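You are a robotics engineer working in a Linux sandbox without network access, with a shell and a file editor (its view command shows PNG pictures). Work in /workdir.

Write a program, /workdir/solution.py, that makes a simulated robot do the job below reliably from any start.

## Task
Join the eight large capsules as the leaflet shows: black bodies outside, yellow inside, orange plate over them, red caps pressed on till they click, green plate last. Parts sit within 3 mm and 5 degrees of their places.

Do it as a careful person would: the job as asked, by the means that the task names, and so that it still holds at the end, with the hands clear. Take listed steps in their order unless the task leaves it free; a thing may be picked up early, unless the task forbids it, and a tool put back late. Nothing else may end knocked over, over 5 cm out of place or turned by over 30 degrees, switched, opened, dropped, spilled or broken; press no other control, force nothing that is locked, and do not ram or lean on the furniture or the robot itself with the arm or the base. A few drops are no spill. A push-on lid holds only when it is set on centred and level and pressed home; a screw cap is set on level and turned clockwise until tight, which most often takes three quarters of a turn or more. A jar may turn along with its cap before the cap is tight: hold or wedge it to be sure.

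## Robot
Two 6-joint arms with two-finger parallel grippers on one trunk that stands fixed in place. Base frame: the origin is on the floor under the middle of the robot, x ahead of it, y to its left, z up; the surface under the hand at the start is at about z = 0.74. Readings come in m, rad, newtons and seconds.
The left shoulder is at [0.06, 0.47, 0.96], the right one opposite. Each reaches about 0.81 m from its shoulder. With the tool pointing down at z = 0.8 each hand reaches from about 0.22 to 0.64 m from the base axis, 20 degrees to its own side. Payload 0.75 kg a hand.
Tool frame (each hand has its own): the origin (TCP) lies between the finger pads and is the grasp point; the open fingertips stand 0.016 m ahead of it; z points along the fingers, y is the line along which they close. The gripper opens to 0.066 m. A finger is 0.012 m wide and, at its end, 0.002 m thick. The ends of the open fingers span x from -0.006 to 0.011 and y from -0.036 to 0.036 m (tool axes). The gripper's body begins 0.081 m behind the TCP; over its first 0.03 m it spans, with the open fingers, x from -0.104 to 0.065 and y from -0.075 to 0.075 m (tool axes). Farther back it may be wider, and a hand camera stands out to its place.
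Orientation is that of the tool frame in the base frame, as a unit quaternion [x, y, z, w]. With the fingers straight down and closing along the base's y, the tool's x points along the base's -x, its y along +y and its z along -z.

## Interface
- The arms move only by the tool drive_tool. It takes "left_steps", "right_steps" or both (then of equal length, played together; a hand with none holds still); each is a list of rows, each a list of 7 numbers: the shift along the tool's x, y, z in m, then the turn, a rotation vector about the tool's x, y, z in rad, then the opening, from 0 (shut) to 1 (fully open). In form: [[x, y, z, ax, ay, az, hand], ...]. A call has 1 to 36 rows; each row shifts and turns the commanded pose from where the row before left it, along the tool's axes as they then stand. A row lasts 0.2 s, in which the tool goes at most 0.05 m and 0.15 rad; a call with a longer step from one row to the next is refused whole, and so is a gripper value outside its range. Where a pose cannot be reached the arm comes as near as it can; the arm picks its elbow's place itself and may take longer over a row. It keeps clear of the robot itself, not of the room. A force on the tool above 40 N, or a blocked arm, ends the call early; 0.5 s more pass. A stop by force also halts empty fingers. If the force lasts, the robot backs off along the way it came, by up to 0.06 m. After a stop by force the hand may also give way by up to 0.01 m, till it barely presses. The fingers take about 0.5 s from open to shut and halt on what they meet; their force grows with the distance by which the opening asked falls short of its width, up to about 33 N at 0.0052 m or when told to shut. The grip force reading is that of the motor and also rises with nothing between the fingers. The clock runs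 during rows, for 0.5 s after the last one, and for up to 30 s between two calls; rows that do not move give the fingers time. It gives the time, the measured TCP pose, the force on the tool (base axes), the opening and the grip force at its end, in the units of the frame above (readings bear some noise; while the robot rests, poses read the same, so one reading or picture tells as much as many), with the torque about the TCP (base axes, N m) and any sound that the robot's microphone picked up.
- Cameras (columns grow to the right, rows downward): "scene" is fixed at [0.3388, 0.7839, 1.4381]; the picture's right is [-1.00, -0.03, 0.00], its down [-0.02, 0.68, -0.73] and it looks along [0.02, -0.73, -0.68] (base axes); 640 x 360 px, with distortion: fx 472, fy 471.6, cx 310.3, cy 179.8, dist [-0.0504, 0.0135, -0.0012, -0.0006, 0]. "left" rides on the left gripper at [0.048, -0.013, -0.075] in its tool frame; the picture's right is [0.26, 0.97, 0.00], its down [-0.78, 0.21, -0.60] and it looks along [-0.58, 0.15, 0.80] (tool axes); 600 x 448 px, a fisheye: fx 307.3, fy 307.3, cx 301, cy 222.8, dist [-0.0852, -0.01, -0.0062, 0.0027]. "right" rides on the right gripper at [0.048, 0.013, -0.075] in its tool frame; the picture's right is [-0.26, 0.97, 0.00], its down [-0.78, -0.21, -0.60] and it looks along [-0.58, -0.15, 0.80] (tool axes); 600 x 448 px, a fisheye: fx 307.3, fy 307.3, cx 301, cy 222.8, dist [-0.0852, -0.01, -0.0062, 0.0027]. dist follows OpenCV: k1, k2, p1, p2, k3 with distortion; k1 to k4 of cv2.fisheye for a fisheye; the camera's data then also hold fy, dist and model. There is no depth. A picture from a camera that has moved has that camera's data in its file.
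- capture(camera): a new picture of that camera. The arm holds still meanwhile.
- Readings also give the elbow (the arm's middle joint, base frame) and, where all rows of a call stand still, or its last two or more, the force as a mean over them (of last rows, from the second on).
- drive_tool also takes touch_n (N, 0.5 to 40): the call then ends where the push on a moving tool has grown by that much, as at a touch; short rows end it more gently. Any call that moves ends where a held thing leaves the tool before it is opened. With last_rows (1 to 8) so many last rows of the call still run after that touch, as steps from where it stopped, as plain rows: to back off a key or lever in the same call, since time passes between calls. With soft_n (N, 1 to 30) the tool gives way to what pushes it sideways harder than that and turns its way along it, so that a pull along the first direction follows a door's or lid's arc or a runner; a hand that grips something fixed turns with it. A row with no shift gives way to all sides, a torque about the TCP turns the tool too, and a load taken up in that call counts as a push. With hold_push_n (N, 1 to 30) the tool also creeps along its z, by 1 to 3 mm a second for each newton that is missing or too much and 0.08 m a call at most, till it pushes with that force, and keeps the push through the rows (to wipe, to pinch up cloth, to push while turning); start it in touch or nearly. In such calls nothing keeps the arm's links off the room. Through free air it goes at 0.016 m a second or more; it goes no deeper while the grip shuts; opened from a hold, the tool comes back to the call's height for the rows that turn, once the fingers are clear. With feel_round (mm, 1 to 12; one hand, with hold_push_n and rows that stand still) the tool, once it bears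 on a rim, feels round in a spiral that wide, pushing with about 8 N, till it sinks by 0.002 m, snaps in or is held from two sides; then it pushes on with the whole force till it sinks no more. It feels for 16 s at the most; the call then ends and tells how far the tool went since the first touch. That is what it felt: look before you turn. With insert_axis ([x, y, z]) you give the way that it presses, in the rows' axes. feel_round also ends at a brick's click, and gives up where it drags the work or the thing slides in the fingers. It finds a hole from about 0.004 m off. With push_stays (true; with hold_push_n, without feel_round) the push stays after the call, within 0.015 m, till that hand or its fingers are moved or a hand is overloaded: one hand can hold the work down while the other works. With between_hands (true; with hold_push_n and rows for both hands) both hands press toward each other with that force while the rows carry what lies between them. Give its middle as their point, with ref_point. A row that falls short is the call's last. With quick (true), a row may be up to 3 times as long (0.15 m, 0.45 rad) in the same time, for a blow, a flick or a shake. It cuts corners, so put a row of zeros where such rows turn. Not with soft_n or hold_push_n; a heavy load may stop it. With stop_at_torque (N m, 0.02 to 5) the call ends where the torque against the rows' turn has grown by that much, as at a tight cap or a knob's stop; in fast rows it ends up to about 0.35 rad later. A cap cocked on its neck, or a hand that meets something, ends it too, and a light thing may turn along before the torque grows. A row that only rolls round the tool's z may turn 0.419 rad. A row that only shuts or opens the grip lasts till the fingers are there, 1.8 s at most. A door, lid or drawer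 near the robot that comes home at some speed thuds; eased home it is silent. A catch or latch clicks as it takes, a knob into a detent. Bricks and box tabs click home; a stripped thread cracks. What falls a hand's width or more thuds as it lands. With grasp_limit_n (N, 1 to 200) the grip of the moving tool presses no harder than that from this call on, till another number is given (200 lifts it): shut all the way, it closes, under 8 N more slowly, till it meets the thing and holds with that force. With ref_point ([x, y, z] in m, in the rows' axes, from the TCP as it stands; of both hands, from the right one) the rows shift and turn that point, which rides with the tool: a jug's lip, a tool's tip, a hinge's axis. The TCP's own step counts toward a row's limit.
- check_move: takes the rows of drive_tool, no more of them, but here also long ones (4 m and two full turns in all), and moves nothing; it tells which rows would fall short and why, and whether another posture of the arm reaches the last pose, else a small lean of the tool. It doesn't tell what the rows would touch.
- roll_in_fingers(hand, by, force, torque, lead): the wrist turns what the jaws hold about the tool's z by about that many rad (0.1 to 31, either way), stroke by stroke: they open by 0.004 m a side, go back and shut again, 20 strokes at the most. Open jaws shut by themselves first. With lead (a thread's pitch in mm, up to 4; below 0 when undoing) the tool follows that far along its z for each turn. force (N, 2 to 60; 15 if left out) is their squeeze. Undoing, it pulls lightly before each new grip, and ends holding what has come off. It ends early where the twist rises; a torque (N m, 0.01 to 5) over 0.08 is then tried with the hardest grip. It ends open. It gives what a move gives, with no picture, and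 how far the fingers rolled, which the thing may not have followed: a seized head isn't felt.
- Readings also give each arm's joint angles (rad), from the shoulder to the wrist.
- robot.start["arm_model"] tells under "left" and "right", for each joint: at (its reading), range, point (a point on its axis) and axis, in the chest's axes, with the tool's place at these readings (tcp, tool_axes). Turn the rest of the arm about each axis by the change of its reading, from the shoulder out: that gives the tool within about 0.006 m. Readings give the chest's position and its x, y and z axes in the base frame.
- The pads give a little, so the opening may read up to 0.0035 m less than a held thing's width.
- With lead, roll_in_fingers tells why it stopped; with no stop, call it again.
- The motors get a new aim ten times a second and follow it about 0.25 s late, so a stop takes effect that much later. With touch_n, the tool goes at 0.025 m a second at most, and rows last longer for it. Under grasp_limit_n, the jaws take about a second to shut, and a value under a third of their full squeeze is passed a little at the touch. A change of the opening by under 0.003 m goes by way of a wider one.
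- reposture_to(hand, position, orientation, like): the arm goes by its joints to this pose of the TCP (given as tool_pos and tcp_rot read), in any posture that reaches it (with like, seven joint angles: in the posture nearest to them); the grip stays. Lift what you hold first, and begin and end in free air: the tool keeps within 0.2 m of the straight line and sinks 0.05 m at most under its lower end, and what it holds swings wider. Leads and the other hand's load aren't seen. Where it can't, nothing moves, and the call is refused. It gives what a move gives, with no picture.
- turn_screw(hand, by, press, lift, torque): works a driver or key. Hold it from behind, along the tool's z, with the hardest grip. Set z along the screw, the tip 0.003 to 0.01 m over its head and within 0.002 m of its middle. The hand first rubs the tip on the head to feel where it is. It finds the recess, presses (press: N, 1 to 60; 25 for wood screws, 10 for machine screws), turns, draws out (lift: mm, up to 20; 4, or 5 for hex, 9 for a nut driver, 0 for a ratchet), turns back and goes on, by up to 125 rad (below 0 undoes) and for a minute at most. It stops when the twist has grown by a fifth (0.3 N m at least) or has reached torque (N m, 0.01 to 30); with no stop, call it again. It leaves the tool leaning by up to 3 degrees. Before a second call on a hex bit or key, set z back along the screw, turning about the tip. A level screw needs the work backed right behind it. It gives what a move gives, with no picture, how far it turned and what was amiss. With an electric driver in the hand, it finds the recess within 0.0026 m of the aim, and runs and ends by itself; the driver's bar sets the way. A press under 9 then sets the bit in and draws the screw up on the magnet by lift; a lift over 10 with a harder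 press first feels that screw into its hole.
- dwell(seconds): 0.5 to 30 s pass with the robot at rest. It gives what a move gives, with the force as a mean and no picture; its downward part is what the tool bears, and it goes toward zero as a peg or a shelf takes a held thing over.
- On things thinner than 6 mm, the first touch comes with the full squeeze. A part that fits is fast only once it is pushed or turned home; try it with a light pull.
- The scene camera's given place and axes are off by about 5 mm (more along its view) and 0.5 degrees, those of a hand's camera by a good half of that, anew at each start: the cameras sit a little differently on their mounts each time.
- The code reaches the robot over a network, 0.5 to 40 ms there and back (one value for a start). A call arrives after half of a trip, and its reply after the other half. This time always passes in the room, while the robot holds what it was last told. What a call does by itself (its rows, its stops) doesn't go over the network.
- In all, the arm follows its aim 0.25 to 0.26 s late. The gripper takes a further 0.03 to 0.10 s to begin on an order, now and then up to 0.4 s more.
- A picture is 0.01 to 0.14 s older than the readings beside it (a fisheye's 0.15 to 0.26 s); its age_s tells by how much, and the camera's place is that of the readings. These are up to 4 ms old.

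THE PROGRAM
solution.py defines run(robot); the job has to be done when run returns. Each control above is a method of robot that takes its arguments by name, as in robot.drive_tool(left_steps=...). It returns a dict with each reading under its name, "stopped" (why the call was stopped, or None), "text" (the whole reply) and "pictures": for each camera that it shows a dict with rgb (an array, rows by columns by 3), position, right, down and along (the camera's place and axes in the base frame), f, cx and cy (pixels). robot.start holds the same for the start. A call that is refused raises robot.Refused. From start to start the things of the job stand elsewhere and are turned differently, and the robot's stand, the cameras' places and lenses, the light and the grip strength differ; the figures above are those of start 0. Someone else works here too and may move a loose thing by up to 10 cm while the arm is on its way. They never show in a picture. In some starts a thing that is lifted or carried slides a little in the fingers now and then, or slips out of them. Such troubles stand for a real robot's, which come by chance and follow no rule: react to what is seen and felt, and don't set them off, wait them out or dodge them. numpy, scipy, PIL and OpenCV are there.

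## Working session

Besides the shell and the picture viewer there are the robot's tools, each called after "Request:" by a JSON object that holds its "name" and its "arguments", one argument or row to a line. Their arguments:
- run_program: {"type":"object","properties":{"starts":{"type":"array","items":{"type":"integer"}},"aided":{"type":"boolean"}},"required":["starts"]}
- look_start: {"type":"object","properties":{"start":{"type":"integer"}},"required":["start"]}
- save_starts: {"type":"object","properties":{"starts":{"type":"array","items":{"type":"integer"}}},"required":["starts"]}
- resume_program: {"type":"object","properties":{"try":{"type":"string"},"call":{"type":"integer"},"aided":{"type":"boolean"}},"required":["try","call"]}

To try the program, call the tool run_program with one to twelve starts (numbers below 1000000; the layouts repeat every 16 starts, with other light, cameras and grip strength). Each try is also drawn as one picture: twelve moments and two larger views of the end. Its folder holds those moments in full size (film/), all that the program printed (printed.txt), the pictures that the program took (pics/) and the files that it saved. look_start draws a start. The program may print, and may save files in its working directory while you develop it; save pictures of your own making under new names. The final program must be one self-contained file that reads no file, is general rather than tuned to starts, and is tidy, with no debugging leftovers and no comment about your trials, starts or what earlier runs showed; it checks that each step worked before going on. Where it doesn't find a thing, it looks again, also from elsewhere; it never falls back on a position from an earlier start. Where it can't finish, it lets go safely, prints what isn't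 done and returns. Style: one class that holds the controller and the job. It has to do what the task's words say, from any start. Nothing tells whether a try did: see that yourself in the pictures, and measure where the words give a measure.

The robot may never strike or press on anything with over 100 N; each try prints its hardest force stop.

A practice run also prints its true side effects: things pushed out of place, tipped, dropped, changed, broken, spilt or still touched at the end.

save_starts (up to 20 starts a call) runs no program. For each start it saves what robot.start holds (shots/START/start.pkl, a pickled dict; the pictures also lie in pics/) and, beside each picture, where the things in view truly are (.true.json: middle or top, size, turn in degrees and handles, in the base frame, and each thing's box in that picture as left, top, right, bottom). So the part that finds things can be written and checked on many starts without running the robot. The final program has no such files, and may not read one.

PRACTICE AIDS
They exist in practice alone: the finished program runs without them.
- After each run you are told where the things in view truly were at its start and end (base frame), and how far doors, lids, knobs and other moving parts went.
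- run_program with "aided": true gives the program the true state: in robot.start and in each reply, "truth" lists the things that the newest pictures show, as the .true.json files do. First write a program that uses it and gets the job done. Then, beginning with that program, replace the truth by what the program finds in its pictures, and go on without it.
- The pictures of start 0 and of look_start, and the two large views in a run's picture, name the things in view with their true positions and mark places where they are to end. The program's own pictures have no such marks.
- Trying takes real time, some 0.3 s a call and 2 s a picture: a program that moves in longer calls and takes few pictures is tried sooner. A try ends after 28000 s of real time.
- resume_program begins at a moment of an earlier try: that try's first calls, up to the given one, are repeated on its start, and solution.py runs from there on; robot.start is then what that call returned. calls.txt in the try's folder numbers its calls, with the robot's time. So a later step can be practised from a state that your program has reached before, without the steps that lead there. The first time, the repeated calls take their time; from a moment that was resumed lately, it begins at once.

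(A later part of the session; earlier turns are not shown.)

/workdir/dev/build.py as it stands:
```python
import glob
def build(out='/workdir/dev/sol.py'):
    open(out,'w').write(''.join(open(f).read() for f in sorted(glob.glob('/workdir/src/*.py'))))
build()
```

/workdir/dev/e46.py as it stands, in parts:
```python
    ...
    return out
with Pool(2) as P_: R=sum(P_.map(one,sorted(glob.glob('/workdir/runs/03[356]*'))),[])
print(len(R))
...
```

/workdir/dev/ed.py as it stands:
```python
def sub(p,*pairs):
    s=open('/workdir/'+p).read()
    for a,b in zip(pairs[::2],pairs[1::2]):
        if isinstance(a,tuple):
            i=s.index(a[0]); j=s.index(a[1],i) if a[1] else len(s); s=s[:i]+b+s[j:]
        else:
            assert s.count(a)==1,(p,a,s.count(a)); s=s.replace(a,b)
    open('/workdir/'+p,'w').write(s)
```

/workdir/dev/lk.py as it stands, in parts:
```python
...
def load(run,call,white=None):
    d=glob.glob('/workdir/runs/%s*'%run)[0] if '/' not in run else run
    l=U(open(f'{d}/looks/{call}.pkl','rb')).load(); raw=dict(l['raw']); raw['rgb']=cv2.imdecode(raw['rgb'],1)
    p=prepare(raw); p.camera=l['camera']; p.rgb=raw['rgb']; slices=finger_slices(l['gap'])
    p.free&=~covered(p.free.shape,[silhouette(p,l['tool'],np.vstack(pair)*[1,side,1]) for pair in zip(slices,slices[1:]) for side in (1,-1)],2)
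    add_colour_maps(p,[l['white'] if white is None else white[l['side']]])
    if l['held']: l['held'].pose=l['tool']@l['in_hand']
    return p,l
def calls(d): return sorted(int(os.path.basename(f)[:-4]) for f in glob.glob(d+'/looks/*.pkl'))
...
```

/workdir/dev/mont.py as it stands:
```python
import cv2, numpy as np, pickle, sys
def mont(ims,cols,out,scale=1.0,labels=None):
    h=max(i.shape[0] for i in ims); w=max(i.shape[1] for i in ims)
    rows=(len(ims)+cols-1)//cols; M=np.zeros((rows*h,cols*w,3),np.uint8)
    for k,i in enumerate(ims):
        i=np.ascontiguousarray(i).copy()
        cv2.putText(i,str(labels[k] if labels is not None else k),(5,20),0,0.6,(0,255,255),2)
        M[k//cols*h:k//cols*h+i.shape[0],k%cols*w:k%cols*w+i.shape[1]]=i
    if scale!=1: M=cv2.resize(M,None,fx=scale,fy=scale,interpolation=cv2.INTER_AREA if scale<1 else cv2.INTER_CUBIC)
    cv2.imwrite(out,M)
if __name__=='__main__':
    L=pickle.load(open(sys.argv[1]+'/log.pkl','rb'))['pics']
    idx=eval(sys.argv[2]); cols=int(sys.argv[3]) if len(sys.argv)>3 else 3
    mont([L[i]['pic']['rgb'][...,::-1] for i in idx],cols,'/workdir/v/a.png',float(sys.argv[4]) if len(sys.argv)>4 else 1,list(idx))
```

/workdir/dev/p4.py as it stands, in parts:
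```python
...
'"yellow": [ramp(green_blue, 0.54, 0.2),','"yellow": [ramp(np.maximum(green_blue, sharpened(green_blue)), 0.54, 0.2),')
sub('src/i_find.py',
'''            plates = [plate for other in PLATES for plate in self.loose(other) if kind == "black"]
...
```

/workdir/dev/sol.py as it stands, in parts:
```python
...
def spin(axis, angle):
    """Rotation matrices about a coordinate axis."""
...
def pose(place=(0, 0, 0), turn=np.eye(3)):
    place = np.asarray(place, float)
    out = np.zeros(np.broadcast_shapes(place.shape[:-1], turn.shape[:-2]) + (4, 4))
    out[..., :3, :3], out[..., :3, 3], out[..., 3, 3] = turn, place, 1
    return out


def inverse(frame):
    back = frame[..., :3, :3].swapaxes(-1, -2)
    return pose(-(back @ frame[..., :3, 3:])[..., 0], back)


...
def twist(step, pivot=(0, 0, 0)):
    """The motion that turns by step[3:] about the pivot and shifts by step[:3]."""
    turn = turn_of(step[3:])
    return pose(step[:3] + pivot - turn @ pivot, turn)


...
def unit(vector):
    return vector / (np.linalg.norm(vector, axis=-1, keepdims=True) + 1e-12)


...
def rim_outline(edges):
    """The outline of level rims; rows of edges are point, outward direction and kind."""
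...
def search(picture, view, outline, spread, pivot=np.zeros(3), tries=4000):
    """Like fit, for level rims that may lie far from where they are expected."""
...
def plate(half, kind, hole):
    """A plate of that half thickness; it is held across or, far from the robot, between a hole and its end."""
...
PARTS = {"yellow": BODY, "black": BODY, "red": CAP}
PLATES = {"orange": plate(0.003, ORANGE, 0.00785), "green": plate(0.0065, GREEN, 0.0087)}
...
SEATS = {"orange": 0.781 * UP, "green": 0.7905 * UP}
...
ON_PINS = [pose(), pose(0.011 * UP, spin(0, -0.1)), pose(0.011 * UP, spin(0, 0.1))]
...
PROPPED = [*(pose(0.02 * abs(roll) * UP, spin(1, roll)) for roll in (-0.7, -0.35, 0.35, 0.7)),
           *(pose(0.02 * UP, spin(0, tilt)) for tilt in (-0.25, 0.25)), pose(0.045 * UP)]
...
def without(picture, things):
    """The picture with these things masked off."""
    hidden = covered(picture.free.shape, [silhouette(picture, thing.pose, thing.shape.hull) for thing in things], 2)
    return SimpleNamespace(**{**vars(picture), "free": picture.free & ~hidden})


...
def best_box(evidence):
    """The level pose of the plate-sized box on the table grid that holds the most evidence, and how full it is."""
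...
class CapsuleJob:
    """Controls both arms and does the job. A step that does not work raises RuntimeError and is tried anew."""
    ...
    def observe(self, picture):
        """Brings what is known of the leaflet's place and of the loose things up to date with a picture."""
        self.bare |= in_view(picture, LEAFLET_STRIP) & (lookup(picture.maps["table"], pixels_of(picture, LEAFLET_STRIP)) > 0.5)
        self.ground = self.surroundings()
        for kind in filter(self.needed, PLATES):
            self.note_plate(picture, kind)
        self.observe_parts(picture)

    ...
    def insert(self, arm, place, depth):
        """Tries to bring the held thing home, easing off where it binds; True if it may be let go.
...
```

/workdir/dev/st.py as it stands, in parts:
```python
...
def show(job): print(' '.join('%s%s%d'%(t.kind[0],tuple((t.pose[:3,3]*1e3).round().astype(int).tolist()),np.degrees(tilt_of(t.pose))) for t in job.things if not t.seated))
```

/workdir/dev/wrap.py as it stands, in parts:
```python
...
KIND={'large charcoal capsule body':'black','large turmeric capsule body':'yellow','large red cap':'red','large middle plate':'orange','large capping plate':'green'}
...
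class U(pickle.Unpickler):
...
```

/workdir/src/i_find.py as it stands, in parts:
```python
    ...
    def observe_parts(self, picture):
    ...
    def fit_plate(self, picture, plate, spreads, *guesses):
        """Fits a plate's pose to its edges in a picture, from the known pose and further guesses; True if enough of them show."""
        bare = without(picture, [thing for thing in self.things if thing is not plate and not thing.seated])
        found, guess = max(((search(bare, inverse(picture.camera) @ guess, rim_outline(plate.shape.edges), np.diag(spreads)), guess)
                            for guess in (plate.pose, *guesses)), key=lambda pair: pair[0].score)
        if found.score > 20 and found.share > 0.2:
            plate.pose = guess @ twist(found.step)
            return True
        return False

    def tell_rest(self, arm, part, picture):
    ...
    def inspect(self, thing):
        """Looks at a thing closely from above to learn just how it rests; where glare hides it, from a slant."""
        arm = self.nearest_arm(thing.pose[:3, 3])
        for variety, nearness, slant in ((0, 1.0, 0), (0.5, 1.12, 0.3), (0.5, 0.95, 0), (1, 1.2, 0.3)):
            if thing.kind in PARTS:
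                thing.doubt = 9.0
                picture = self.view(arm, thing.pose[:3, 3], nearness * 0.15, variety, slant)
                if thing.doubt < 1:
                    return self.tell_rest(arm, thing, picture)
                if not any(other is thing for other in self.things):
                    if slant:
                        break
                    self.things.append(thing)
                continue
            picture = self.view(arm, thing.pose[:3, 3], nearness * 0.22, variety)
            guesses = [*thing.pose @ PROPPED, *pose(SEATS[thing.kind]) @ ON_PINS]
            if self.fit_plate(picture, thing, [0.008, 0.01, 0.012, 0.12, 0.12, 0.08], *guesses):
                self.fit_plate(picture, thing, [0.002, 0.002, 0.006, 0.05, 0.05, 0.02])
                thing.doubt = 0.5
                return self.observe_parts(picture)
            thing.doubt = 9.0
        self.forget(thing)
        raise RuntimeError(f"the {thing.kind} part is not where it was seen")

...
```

View /workdir/v/a.png

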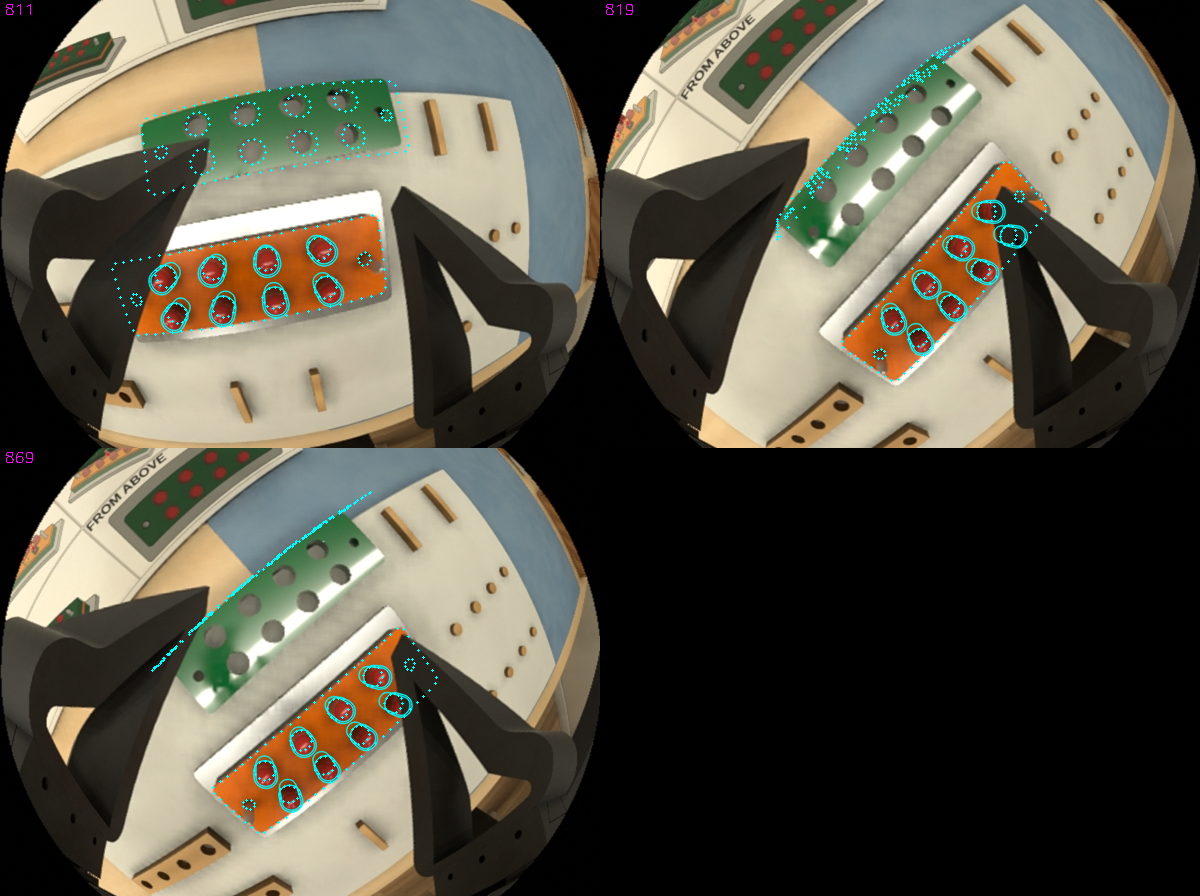

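```bash
cd /workdir; cat src/b_vision.py; grep -n "def best_box" -A22 src/e_parts.py; grep -n "def add_colour_maps" -A32 src/e_parts.py
```

```text
# ---------------------------------------------------------------------------------------------- pictures

# An edge's kind says how (light, warmth, greenness) change from its outside to its inside, scaled to about 1.
WOOD, WALL, GREEN, TINT, SHADE, ORANGE = range(6)
SIGNATURES = np.array([[0, 2, 0], [1.7, 0, 0], [0, 0, 2.5], [0, 2.9, 0], [3.3, 0, 0], [0, 1, 0]], np.float32)
EITHER_WAY = np.array([False, False, False, True, True, False])


def prepare(raw):
    """A picture with its lens, its colour features and the mask of the pixels that can show the table."""
    turn = Rotation.from_matrix(np.array([raw["right"], raw["down"], raw["along"]]).T).as_matrix()
    colour = cv2.GaussianBlur(raw["rgb"].astype(np.float32), (0, 0), 0.8)
    red, green, blue = np.moveaxis(np.log(colour + 15), -1, 0)
    features = np.dstack([np.log(colour.mean(2) + 15), red - blue, green - (red + blue) / 2])
    free, fisheye = np.zeros(colour.shape[:2], bool), raw.get("model") == "fisheye"
    free[3:-3, 3:-3] = True
    if fisheye:
        down, right = (np.indices(free.shape) - [[[raw["cy"]]], [[raw["cx"]]]]) / raw["f"]
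        free &= (np.hypot(right, down) < 0.94) & (down < 0.6)
    return SimpleNamespace(colour=colour, features=features, free=free, fisheye=fisheye,
                           focal=np.array([raw["f"], raw.get("fy", raw["f"])]),
                           centre=np.array([raw["cx"], raw["cy"]]), lens=np.array(raw["dist"]),
                           camera=pose(raw["position"], turn))


def project(picture, points):
    """Pixels of points given in the camera's frame."""
    k, side = picture.lens, points[..., :2]
    if picture.fisheye:
        radius = np.linalg.norm(side, axis=-1) + 1e-12
        angle = np.minimum(np.arctan2(radius, points[..., 2]), 1.45)
        flat = side * (angle * np.polyval(np.r_[k[::-1], 1], angle ** 2) / radius)[..., None]
    else:
        flat = side / np.maximum(points[..., 2:], 1e-3)
        square = (flat ** 2).sum(-1, keepdims=True)
        skew = k[[3, 2]]
        flat = flat * (np.polyval([k[4], k[1], k[0], 1], square) + 2 * (flat @ skew)[..., None]) + skew * square
    return picture.centre + picture.focal * flat


def pixels_of(picture, points):
    return project(picture, apply(inverse(picture.camera), points))


def on_level(picture, pixels, height):
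    """Where the pixels' rays meet a level plane."""
    flat = ((np.reshape(pixels, (-1, 1, 2)) - picture.centre) / picture.focal).astype(float)
    undo = cv2.fisheye.undistortPoints if picture.fisheye else cv2.undistortPoints
    flat = undo(flat, np.eye(3), picture.lens)[:, 0]
    rays = np.c_[flat, np.ones(len(flat))] @ picture.camera[:3, :3].T
    return picture.camera[:3, 3] + rays * (height - picture.camera[2, 3]) / np.minimum(rays[:, 2:], -1e-3)


def sample(image, pixels):
    pixels = np.atleast_3d(pixels[None] if pixels.ndim == 2 else pixels).astype(np.float32)
    return cv2.remap(image, pixels[..., 0], pixels[..., 1], cv2.INTER_LINEAR, borderMode=cv2.BORDER_REPLICATE)


def lookup(image, pixels):
    rows, columns = image.shape[:2]
    return image[np.clip(np.rint(pixels[..., 1]), 0, rows - 1).astype(int),
                 np.clip(np.rint(pixels[..., 0]), 0, columns - 1).astype(int)]


def pixel_slopes(picture, view, points, pivot):
    """How the points' pixels move with a twist of their object about the pivot."""
    seen = apply(view, points)
    by_shift = np.stack([project(picture, seen + 1e-5 * axis) for axis in view[:3, :3].T], -1)
    by_shift = (by_shift - project(picture, seen)[..., None]) / 1e-5
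    return np.concatenate([by_shift, np.cross((points - pivot)[:, None], by_shift)], -1)


def edge_normals(picture, view, points, along, outward):
    """Pixels of edge points and the edges' outward normals in the picture."""
    pixels = project(picture, apply(view, points))
    run = project(picture, apply(view, points + 1e-4 * along)) - pixels
    out = project(picture, apply(view, points + 1e-4 * outward)) - pixels
    normals = unit(run[:, ::-1] * [1, -1])
    return pixels, normals * np.sign((normals * out).sum(1))[:, None]


def rim_outline(edges):
    """The outline of level rims; rows of edges are point, outward direction and kind."""
    def outline(picture, view):
        points, outward = edges[:, :3], edges[:, 3:6]
        pixels, normals = edge_normals(picture, view, points, np.cross(UP, outward), outward)
        facing = (unit(inverse(view)[:3, 3] - points) * outward).sum(1)
        keep = (unit(apply(view, points))[:, 2] > 0.45) & (np.abs(facing - 0.14) > 0.06) & lookup(picture.free, pixels)
        kinds = np.where(facing > 0.14, WALL, edges[:, 6]).astype(int)[keep]

        def contrast(lines):
            values = (sample(picture.features, lines) * SIGNATURES[kinds][:, None]).sum(2)
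            drop = values[:, :-4] - values[:, 4:]
            return np.where(EITHER_WAY[kinds][:, None], np.abs(drop), drop) * lookup(picture.free, lines[:, 2:-2])
        return SimpleNamespace(points=points[keep], pixels=pixels[keep], normals=normals[keep], kinds=kinds,
                               contrast=contrast)
    return outline


def trace(picture, edges, reach):
    """Offsets and strengths of the fitting edges along each normal."""
    steps = np.arange(-reach - 2, reach + 3)
    lines = edges.pixels[:, None] + steps[:, None] * edges.normals[:, None]
    contrast, colour = edges.contrast(lines), sample(picture.colour, lines)
    slope = np.linalg.norm(colour[:, 2:] - colour[:, :-2], axis=2)
    before, here, after = slope[:, :-2], slope[:, 1:-1], slope[:, 2:]
    offsets = steps[2:-2] + 0.5 * (before - after) / np.minimum(before - 2 * here + after, -1e-6)
    peaks = (here >= before) & (here > after) & (contrast > 0.25)
    return np.where(peaks, offsets, 0), np.where(peaks, np.minimum(contrast, 1), 0)


def fit(picture, view, outline, spread, pivot=np.zeros(3), guess=None, blurs=(3, 2, 1.2, 0.8, 0.6, 0.6), noise=2.0):
    """Moves an object by twist(spread @ z) till its outline lies on the picture's edges; z is a unit normal a priori.

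    view is the object's pose in the camera's frame. Gives the step, z, its information and how much was matched.
    """
    z = np.zeros(spread.shape[1]) if guess is None else guess.copy()
    prior = np.eye(len(z))
    information, weights = prior, np.zeros(1)
    for blur in blurs:
        motion = twist(spread @ z, pivot)
        edges = outline(picture, view @ motion)
        if len(edges.points) < 6:
            weights = np.zeros(1)
            break
        slopes = pixel_slopes(picture, view, apply(motion, edges.points), apply(motion, pivot))
        slopes = np.einsum("ni,nik->nk", edges.normals, slopes) @ spread
        offsets, strengths = trace(picture, edges, int(2.5 * blur + 2))
        change, rows = np.zeros(len(z)), np.arange(len(offsets))
        for _ in range(3):
            support = strengths / (1 + ((offsets - (slopes @ change)[:, None]) / blur) ** 2) ** 2
            best = support.argmax(1)
            weights = support[rows, best]
            weighted = slopes.T * weights / noise ** 2
            information = weighted @ slopes + prior
            change = np.linalg.solve(information, weighted @ offsets[rows, best] - z)
        z += change
    return SimpleNamespace(step=spread @ z, z=z, information=information, score=weights.sum(), share=weights.mean())


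def best_fit(picture, view, outline, spread, pivot, guesses, **options):
    """The best of the fits that begin at these guesses."""
    return max((fit(picture, view, outline, spread, pivot, guess, **options) for guess in guesses),
               key=lambda found: found.score - 0.3 * found.z @ found.z)


def lattice(*axes):
    return np.stack(np.meshgrid(*axes), -1).reshape(-1, len(axes)).astype(float)


def search(picture, view, outline, spread, pivot=np.zeros(3), tries=4000):
    """Like fit, for level rims that may lie far from where they are expected."""
    edges, random = outline(picture, view), np.random.default_rng(0)
    chosen = random.permutation(len(edges.points))[:400]
    slopes = (pixel_slopes(picture, view, edges.points[chosen], pivot) @ spread).astype(np.float32)
    if len(chosen) < 12 or np.linalg.norm(slopes, axis=(1, 2)).mean() < 3:
        return fit(picture, view, outline, spread, pivot)
    small = cv2.resize(picture.features, None, fx=0.5, fy=0.5, interpolation=cv2.INTER_AREA)
    across, down = cv2.Sobel(small, -1, 1, 0) / 4, cv2.Sobel(small, -1, 0, 1) / 4
    bins = np.rint(np.arctan2(*edges.normals[chosen].T[::-1]) * 6 / np.pi).astype(int) % 12
    keys, which = np.unique(edges.kinds[chosen] * 12 + bins, return_inverse=True)
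    maps = []
    for kind, angle in zip(keys // 12, keys % 12 * np.pi / 6):
        x, y = across @ SIGNATURES[kind], down @ SIGNATURES[kind]
        drop, skew = -x * np.cos(angle) - y * np.sin(angle), np.abs(y * np.cos(angle) - x * np.sin(angle))
        drop = np.clip((np.abs(drop) if EITHER_WAY[kind] else drop) - skew, 0, 0.7) * picture.free[::2, ::2]
        maps.append(cv2.GaussianBlur(cv2.dilate(drop.astype(np.float32), np.ones((2, 2))), (0, 0), 1))
    maps, pixels = np.array(maps), edges.pixels[chosen, :, None].astype(np.float32)

    def ranked(guesses):
        at = ((pixels + slopes @ guesses.T.astype(np.float32)) / 2 + 0.5).astype(int)
        hits = maps[which[:, None], at[:, 1].clip(0, maps.shape[1] - 1), at[:, 0].clip(0, maps.shape[2] - 1)]
        return guesses[np.argsort(0.3 * (guesses ** 2).sum(1) - hits.sum(0))]

    guesses = ranked(random.normal(size=(tries, spread.shape[1])))
    for scatter in (0.3, 0.15, 0.08):
        near = np.repeat(guesses[:30], 40, 0)
        guesses = ranked(np.vstack([guesses[:30], near + scatter * random.normal(size=near.shape)]))
    distinct = [np.zeros(spread.shape[1])]
    for guess in guesses[:200]:
        if len(distinct) < 5 and all(np.abs(slopes @ (guess - other)).mean() > 3 for other in distinct):
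            distinct.append(guess)
    return best_fit(picture, view, outline, spread, pivot, distinct)


def finger_outline(gap):
    """The straight edges of both fingertips that a hand camera sees against the table."""
    corners = np.array([[8.48, 0, 15.12], [8.48, 2.36, 15.12], [-1.21, 0, 15.14], [14.64, 15.09, -15], [-21.1, 5.49, -40]])
    corners = corners / 1e3 + [0, gap / 2, 0]
    rows = [np.r_[start + (end - start) * t, end - start, start + (end - start) * t - finger.mean(0)]
            for finger in (corners, corners * [1, -1, 1])
            for (start, end), count in ((finger[[1, 3]], 14), (finger[[0, 2]], 7), (finger[[2, 4]], 16))
            for t in np.linspace(0.12, 0.88, count)]
    points, along, outward = np.hsplit(np.array(rows), 3)

    def outline(picture, view):
        def contrast(lines):
            light = sample(picture.features, lines)[..., 0]
            return (light[:, 4:] - light[:, :-4]) * 2 * (light[:, :-4] < 4.85)
        pixels, normals = edge_normals(picture, view, points, unit(along), unit(outward))
        return SimpleNamespace(points=points, pixels=pixels, normals=normals, contrast=contrast)
    return outline


def patches(mask, least):
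    """The pixels of each connected patch of a mask."""
    count, labels, stats, _ = cv2.connectedComponentsWithStats(mask.astype(np.uint8))
    return [np.argwhere(labels == k)[:, ::-1] for k in range(1, count) if stats[k, cv2.CC_STAT_AREA] >= least]


260:def best_box(evidence):
261-    """The level pose of the plate-sized box on the table grid that holds the most evidence, and how full it is."""
262-    best = (-1.0, None)
263-    for heading in np.arange(36) * np.pi / 36:
264-        stencil = covered((53, 53), [corners((0, 0), PLATE_HALF, heading)[:, ::-1] / 0.004 + 26]).astype(np.float32)
265-        sums = cv2.filter2D(evidence, -1, stencil / stencil.sum(), borderType=cv2.BORDER_CONSTANT)
266-        if sums.max() > best[0]:
267-            best = sums.max(), pose(TABLE_GRID.reshape(-1, 3)[sums.argmax()], spin(2, heading))
268-    return best
269-
270-
41:def add_colour_maps(picture, whites):
42-    """Notes how much each pixel looks like each kind of thing, and masks off what is dark beyond the table."""
43-    white = np.median(whites or [(5.35, 0.1, 0.03)], 0).astype(np.float32)
44-    light, warmth, green = np.moveaxis(picture.features - white, -1, 0)
45-    red_green, green_blue = warmth / 2 - green, warmth / 2 + green
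46-    tests = {"red": [ramp(-green, 0.2, 0.2)],
47-             "yellow": [ramp(np.maximum(green_blue, sharpened(green_blue)), 0.54, 0.2), ramp(-red_green, -0.56, 0.12),
48-                        ramp(red_green, 0.05, 0.1)],
49-             "black": [ramp(-light, 0.8, 0.4), ramp(-np.abs(red_green - 0.03), -0.22, 0.1),
50-                       ramp(-np.abs(green_blue - 0.03), -0.25, 0.1), ramp(warmth, -0.14, 0.1)],
51-             "orange": [ramp(red_green, 0.36, 0.15), ramp(green, -0.1, 0.1), ramp(green_blue, 0.3, 0.2)],
52-             "green": [ramp(green, 0.16, 0.12), ramp(-red_green, 0.15, 0.1)],
53-             "table": [ramp(np.abs(warmth), 0.27, 0.1), ramp(-np.abs(green), -0.12, 0.04), ramp(light, -0.9, 0.2)]}
54-    tests["hollow"] = tests["red"] + [ramp(white[0] + white[2] - np.log(picture.colour[..., 1] + 15), 1.8, 0.3)]
55-    tests["dull"] = [ramp(-green, 0.1, 0.1), ramp((picture.colour[..., 1] - picture.colour[..., 0]) / np.exp(white[0]), -0.36, 0.08)]
56-    picture.maps = {kind: np.minimum.reduce(maps) for kind, maps in tests.items()}
57-    picture.unhidden, dark = picture.free.copy(), np.nonzero(picture.free & (picture.maps["black"] > 0))
58-    if len(dark[0]):
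59-        picture.free[dark] = on_level(picture, np.c_[dark[::-1]], TABLE)[:, 0] > TABLE_EDGE + 0.002
60-
61-
62-def contour(pixels):
63-    return cv2.convexHull(np.asarray(pixels, np.float32))[:, 0]
64-
65-
66-def silhouette(picture, frame, points):
67-    return contour(pixels_of(picture, apply(frame, points)))
68-
69-
70-def covered(shape, polygons, margin=0):
71-    """The mask of the pixels in convex polygons and within a margin round them."""
72-    mask = np.zeros(shape[:2], np.uint8)
73-    for polygon in polygons:
```

```bash
cd /workdir/dev; cat > e60.py <<'E'
from lk import *
d=glob.glob('/workdir/runs/038_start124')[0]
for c in (811,819,824,869,876,883,890):
    p,l=load(d,c); th=[t for t in l['things'] if t.kind=='green'][0]
    tr=[t for t in l['truth'] if KIND.get(t['name'])=='green'][0]; q=np.array(tr['centre'])-l['O']
    rough=pose(np.r_[np.round(q[:2]/.004)*.004+.003,.765],spin(2,np.round((tr['yaw']+90)/5)*np.pi/36))
    if c==811: print(np.round(th.pose,3)); rough=th.pose
    out=[]
    for g in [rough,*rough@PROPPED]:
        f=search(p,inverse(p.camera)@g,rim_outline(th.shape.edges),np.diag([0.008, 0.01, 0.012, 0.12, 0.12, 0.08]))
        P=g@twist(f.step); facing=unit(p.camera[:3,3]-P[:3,3])@P[:3,2]
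        out.append('%3.0f/%.2f/%.2f/%2.0fmm'%(f.score,f.share,facing,np.linalg.norm(P[:3,3]-q)*1e3))
    print(c,' '.join(out))
E
python e60.py
```

```text
[[ 1.  -0.   0.   0.1]
 [ 0.   1.   0.  -0. ]
 [ 0.   0.   1.   0.8]
 [ 0.   0.   0.   1. ]]
811  52/0.40/0.98/ 0mm  14/0.10/0.88/13mm  35/0.27/0.99/ 1mm  30/0.21/0.85/15mm  25/0.17/0.61/23mm  49/0.37/0.98/ 1mm  30/0.26/0.95/22mm  27/0.22/0.96/33mm
819  53/0.35/0.98/ 1mm  21/0.13/0.74/23mm  26/0.16/0.90/11mm  17/0.12/0.94/ 7mm  10/0.06/0.78/22mm  26/0.17/0.95/10mm  44/0.29/0.98/ 1mm  20/0.13/0.94/28mm
824  47/0.33/0.98/ 1mm  18/0.12/0.69/22mm  23/0.14/0.88/ 8mm  15/0.11/0.94/ 8mm  11/0.07/0.80/21mm  12/0.08/0.93/25mm  33/0.23/0.99/ 3mm  13/0.09/0.94/38mm
869  45/0.31/0.98/ 1mm  19/0.12/0.69/21mm  24/0.15/0.89/11mm  18/0.13/0.94/ 8mm   8/0.05/0.81/20mm  13/0.09/0.92/24mm  22/0.15/0.99/21mm  12/0.09/0.94/37mm
876  46/0.32/0.98/ 0mm  19/0.12/0.75/25mm  22/0.13/0.88/ 9mm  16/0.12/0.94/ 7mm   9/0.06/0.80/19mm  13/0.09/0.92/25mm  33/0.24/0.99/ 3mm  11/0.08/0.94/38mm
883  48/0.33/0.98/ 1mm  19/0.12/0.73/23mm  23/0.14/0.90/11mm  15/0.11/0.94/ 7mm  10/0.06/0.80/23mm  16/0.11/0.93/24mm  35/0.24/0.99/ 2mm  14/0.09/0.93/37mm
890  45/0.36/0.98/ 2mm  23/0.18/0.65/22mm  25/0.19/0.87/12mm  17/0.15/0.97/ 5mm   7/0.06/0.84/18mm  26/0.20/0.95/24mm  37/0.29/0.98/ 3mm  23/0.18/0.97/36mm
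```

```bash
cd /workdir/dev; cat > e60.py <<'E'
from lk import *
d=glob.glob('/workdir/runs/038_start124')[0]
st=sorted(glob.glob(d+'/state_*.pkl'),key=lambda f:int(f.split('state_')[-1].split('_')[0]))
for c in (811,819,869,890):
    job=CapsuleJob.__new__(CapsuleJob); job.__dict__.update(U(open([f for f in st if int(f.split('state_')[-1].split('_')[0])<=c][-1],'rb')).load())
    p,l=load(d,c); job.things=l['things']; th=[t for t in l['things'] if t.kind=='green'][0]
    tr=[t for t in l['truth'] if KIND.get(t['name'])=='green'][0]; q=np.array(tr['centre'])-l['O']
    print(c,'before',np.round(th.pose[:3,3]*1e3),th.doubt,round(np.degrees(np.arctan2(th.pose[1,0],th.pose[0,0]))),'true',np.round(q*1e3),tr['yaw'])
    job.observe(p); print('  after',np.round(th.pose[:3,3]*1e3),th.doubt,round(np.degrees(np.arctan2(th.pose[1,0],th.pose[0,0]))), best_box(job.evidence['green'])[0])
    rough=th.pose; out=[]; bare=without(p,[t for t in job.things if t is not th and not t.seated])
    for g in [rough,*rough@PROPPED,*pose(SEATS['green'])@ON_PINS]:
        f=search(bare,inverse(p.camera)@g,rim_outline(th.shape.edges),np.diag([0.008, 0.01, 0.012, 0.12, 0.12, 0.08]))
        P=g@twist(f.step); facing=unit(p.camera[:3,3]-P[:3,3])@P[:3,2]
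        out.append('%3.0f/%.2f/%.2f/%2.0fmm'%(f.score,f.share,facing,np.linalg.norm(P[:3,3]-q)*1e3))
    print(c,' '.join(out))
E
python e60.py
```

```text
811 before [100. -40. 765.] 2.0 0 true [102. -37. 758.] 91.0
  after [104. -36. 765.] 2.0 0 0.47267556
811  52/0.40/0.98/ 0mm  13/0.10/0.87/15mm  35/0.28/0.99/ 2mm  29/0.21/0.85/ 8mm  26/0.17/0.61/21mm  49/0.37/0.98/ 1mm  31/0.27/0.95/21mm  29/0.25/0.96/29mm  19/0.16/0.95/113mm  15/0.13/0.94/113mm  16/0.13/0.95/113mm
819 before [117. -39. 788.] 0.5 -1 true [102. -37. 758.] 91.0
  after [117. -39. 788.] 0.5 -1 0.26637784
819  95/0.63/0.03/36mm  22/0.14/0.78/16mm   5/0.04/0.48/39mm  10/0.06/0.02/33mm  11/0.06/-0.41/42mm  95/0.63/0.03/37mm  96/0.64/0.03/37mm  72/0.59/0.03/102mm  27/0.21/0.94/110mm  21/0.15/0.92/109mm  12/0.08/0.92/111mm
869 before [120. -39. 789.] 0.5 3 true [102. -37. 758.] 91.0
  after [120. -39. 789.] 0.5 3 0.2092462
869  84/0.65/0.03/35mm   6/0.05/0.58/47mm  84/0.65/0.03/34mm   4/0.03/-0.35/39mm   4/0.03/-0.63/39mm  20/0.14/-0.29/89mm   3/0.02/-0.12/41mm  73/0.52/0.03/100mm  14/0.10/0.93/113mm  15/0.12/0.93/114mm  11/0.08/0.93/115mm
890 before [120. -38. 787.] 0.5 4 true [102. -37. 758.] 91.0
  after [120. -38. 787.] 0.5 4 0.29122207
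890   2/0.01/-0.04/31mm 119/0.81/0.03/30mm 119/0.80/0.03/32mm   4/0.03/-0.38/33mm   7/0.05/-0.69/36mm   7/0.04/-0.23/84mm   0/0.00/-0.19/51mm  76/0.45/0.03/97mm  20/0.14/0.94/113mm  19/0.13/0.93/113mm  16/0.11/0.94/114mm
```

```bash
cd /workdir; cp -r src dev/src_038; cat > /tmp/p.py <<'E'
import sys; sys.path.insert(0,'/workdir/dev')
from ed import sub
sub('src/i_find.py','''        """Fits a plate's pose to its edges in a picture, from the known pose and further guesses; True if enough of them show."""
        bare = without(picture, [thing for thing in self.things if thing is not plate and not thing.seated])
        found, guess = max(((search(bare, inverse(picture.camera) @ guess, rim_outline(plate.shape.edges), np.diag(spreads)), guess)
                            for guess in (plate.pose, *guesses)), key=lambda pair: pair[0].score)
        if found.score > 20 and found.share > 0.2:
            plate.pose = guess @ twist(found.step)
            return True
        return False
''','''        """Fits a plate's pose to its edges in a picture, from the known pose and further guesses; True if enough show.

        Seen edge-on, a plate would fit any straight edge, so a fit counts the less the more it is foreshortened.
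        """
        bare, best = without(picture, [thing for thing in self.things if thing is not plate and not thing.seated]), 0
        for guess in (plate.pose, *guesses):
            found = search(bare, inverse(picture.camera) @ guess, rim_outline(plate.shape.edges), np.diag(spreads))
            frame = guess @ twist(found.step)
            facing = unit(picture.camera[:3, 3] - frame[:3, 3]) @ frame[:3, 2]
            if found.score > 20 and found.share > 0.2 and facing > 0.25 and found.score * facing > best:
                plate.pose, best = frame, found.score * facing
        return best > 0
''','''            if thing.kind in PARTS:
                thing.doubt = 9.0
                picture''','''            known, thing.doubt = thing.pose, 9.0
            if thing.kind in PARTS:
                picture''','''            guesses = [*thing.pose @ PROPPED, *pose(SEATS[thing.kind]) @ ON_PINS]
''','''            guesses = [known, *thing.pose @ PROPPED, *pose(SEATS[thing.kind]) @ ON_PINS]
''','''                return self.observe_parts(picture)
            thing.doubt = 9.0
''','''                return self.observe_parts(picture)
''')
E
python /tmp/p.py; python dev/build.py; cd dev; cat > e61.py <<'E'
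from lk import *
F=[]
for d in sorted(glob.glob('/workdir/runs/03[78]*')):
    for c in calls(d):
        l=U(open(f'{d}/looks/{c}.pkl','rb')).load()
        if l['held'] and l['held'].kind in PLATES:
            P=l['tool']@l['in_hand']; F.append(unit(l['camera'][:3,3]-P[:3,3])@P[:3,2])
print(len(F),np.round(np.percentile(F,[0,1,5,25,50,100]),2))
E
python e61.py; sed -i 's/03\[356\]\*/03[678]*/' e46.py; time python e46.py
```

```text
171 [0.7 0.7 0.8 1.  1.  1. ]
99
('036_start85', 775, 'green', 0) [(True, 5.5, 1), (True, 5.5, 1)]
('036_start92', 986, 'green', 37) [(True, 15.8, -36), (True, 0.6, 0)]
('036_start92', 992, 'green', 37) [(True, 11.6, -35), (True, 0.7, 0)]
('036_start92', 997, 'green', 37) [(True, 11.7, -34), (True, 0.7, -1)]
('036_start92', 1036, 'green', 37) [(True, 21.9, -37), (True, 0.8, 0)]
('036_start92', 1042, 'green', 37) [(True, 14.4, -36), (True, 0.9, 0)]
('036_start92', 1047, 'green', 37) [(True, 14.9, -36), (True, 1.6, 0)]
('036_start92', 1052, 'green', 37) [(True, 15.1, -36), (True, 1.0, 0)]
('036_start92', 1057, 'green', 37) [(True, 14.8, -36), (True, 0.8, -1)]
('037_start97', 701, 'green', 18) [(True, 5.4, -5), (True, 5.5, -3)]
('38_start121', 763, 'green', 0) [(True, 5.3, 0), (True, 5.3, 0)]
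real	0m32.063s
user	0m56.658s
sys	0m0.561s
```

```bash
cd /workdir; sed -i 's/facing > 0.25 and/facing > 0.4 and/' src/i_find.py; python dev/build.py; python dev/unused.py; awk 'length>135{print FILENAME":"FNR": "length}' src/*.py; cp dev/sol.py solution.py; python -c "import solution; print('ok')"; head -30 solution.py
```

```text
once: ['__init__', 'borderMode', 'borderType', 'fx', 'indexing', 'initial', 'invalid', 'nan', 'returnPoints', 'return_inverse']
press_down {'seat'}
undefined: {'SimpleNamespace', 'Rotation', 'cv2', 're', 'trouble', 'np'}
self? set()
long [(707, 144), (914, 138), (1032, 155), (1133, 136), (1190, 136), (1246, 140), (1247, 137), (1294, 141), (1444, 137), (1729, 140)]
src/e_parts.py:157: 144
src/f_robot.py:94: 138
src/g_motion.py:63: 155
src/h_plan.py:43: 136
src/h_plan.py:100: 136
src/h_plan.py:156: 140
src/h_plan.py:157: 137
src/i_find.py:38: 141
src/i_find.py:188: 137
src/k_job.py:39: 140
ok
"""Joins eight capsules in the plate fixture, as the leaflet shows.

All places are in the fixture's frame: its origin is on the floor under the middle of the base plate, x points
away from the robot and y along the plate. The arms' readings are some degrees off, so each hand camera keeps
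measuring its own pose from the fixture's edges, and a filter learns each arm's errors from that.
"""
import re
from types import SimpleNamespace

import cv2
import numpy as np
from scipy.spatial.transform import Rotation

# ---------------------------------------------------------------------------------------------- geometry

UP = np.array([0.0, 0.0, 1.0])


def spin(axis, angle):
    """Rotation matrices about a coordinate axis."""
    turn = np.zeros(np.shape(angle) + (3, 3))
    i, j = (axis + 1) % 3, (axis + 2) % 3
    turn[..., axis, axis] = 1
    turn[..., i, i] = turn[..., j, j] = np.cos(angle)
    turn[..., j, i] = np.sin(angle)
    turn[..., i, j] = -np.sin(angle)
    return turn


def pose(place=(0, 0, 0), turn=np.eye(3)):
```

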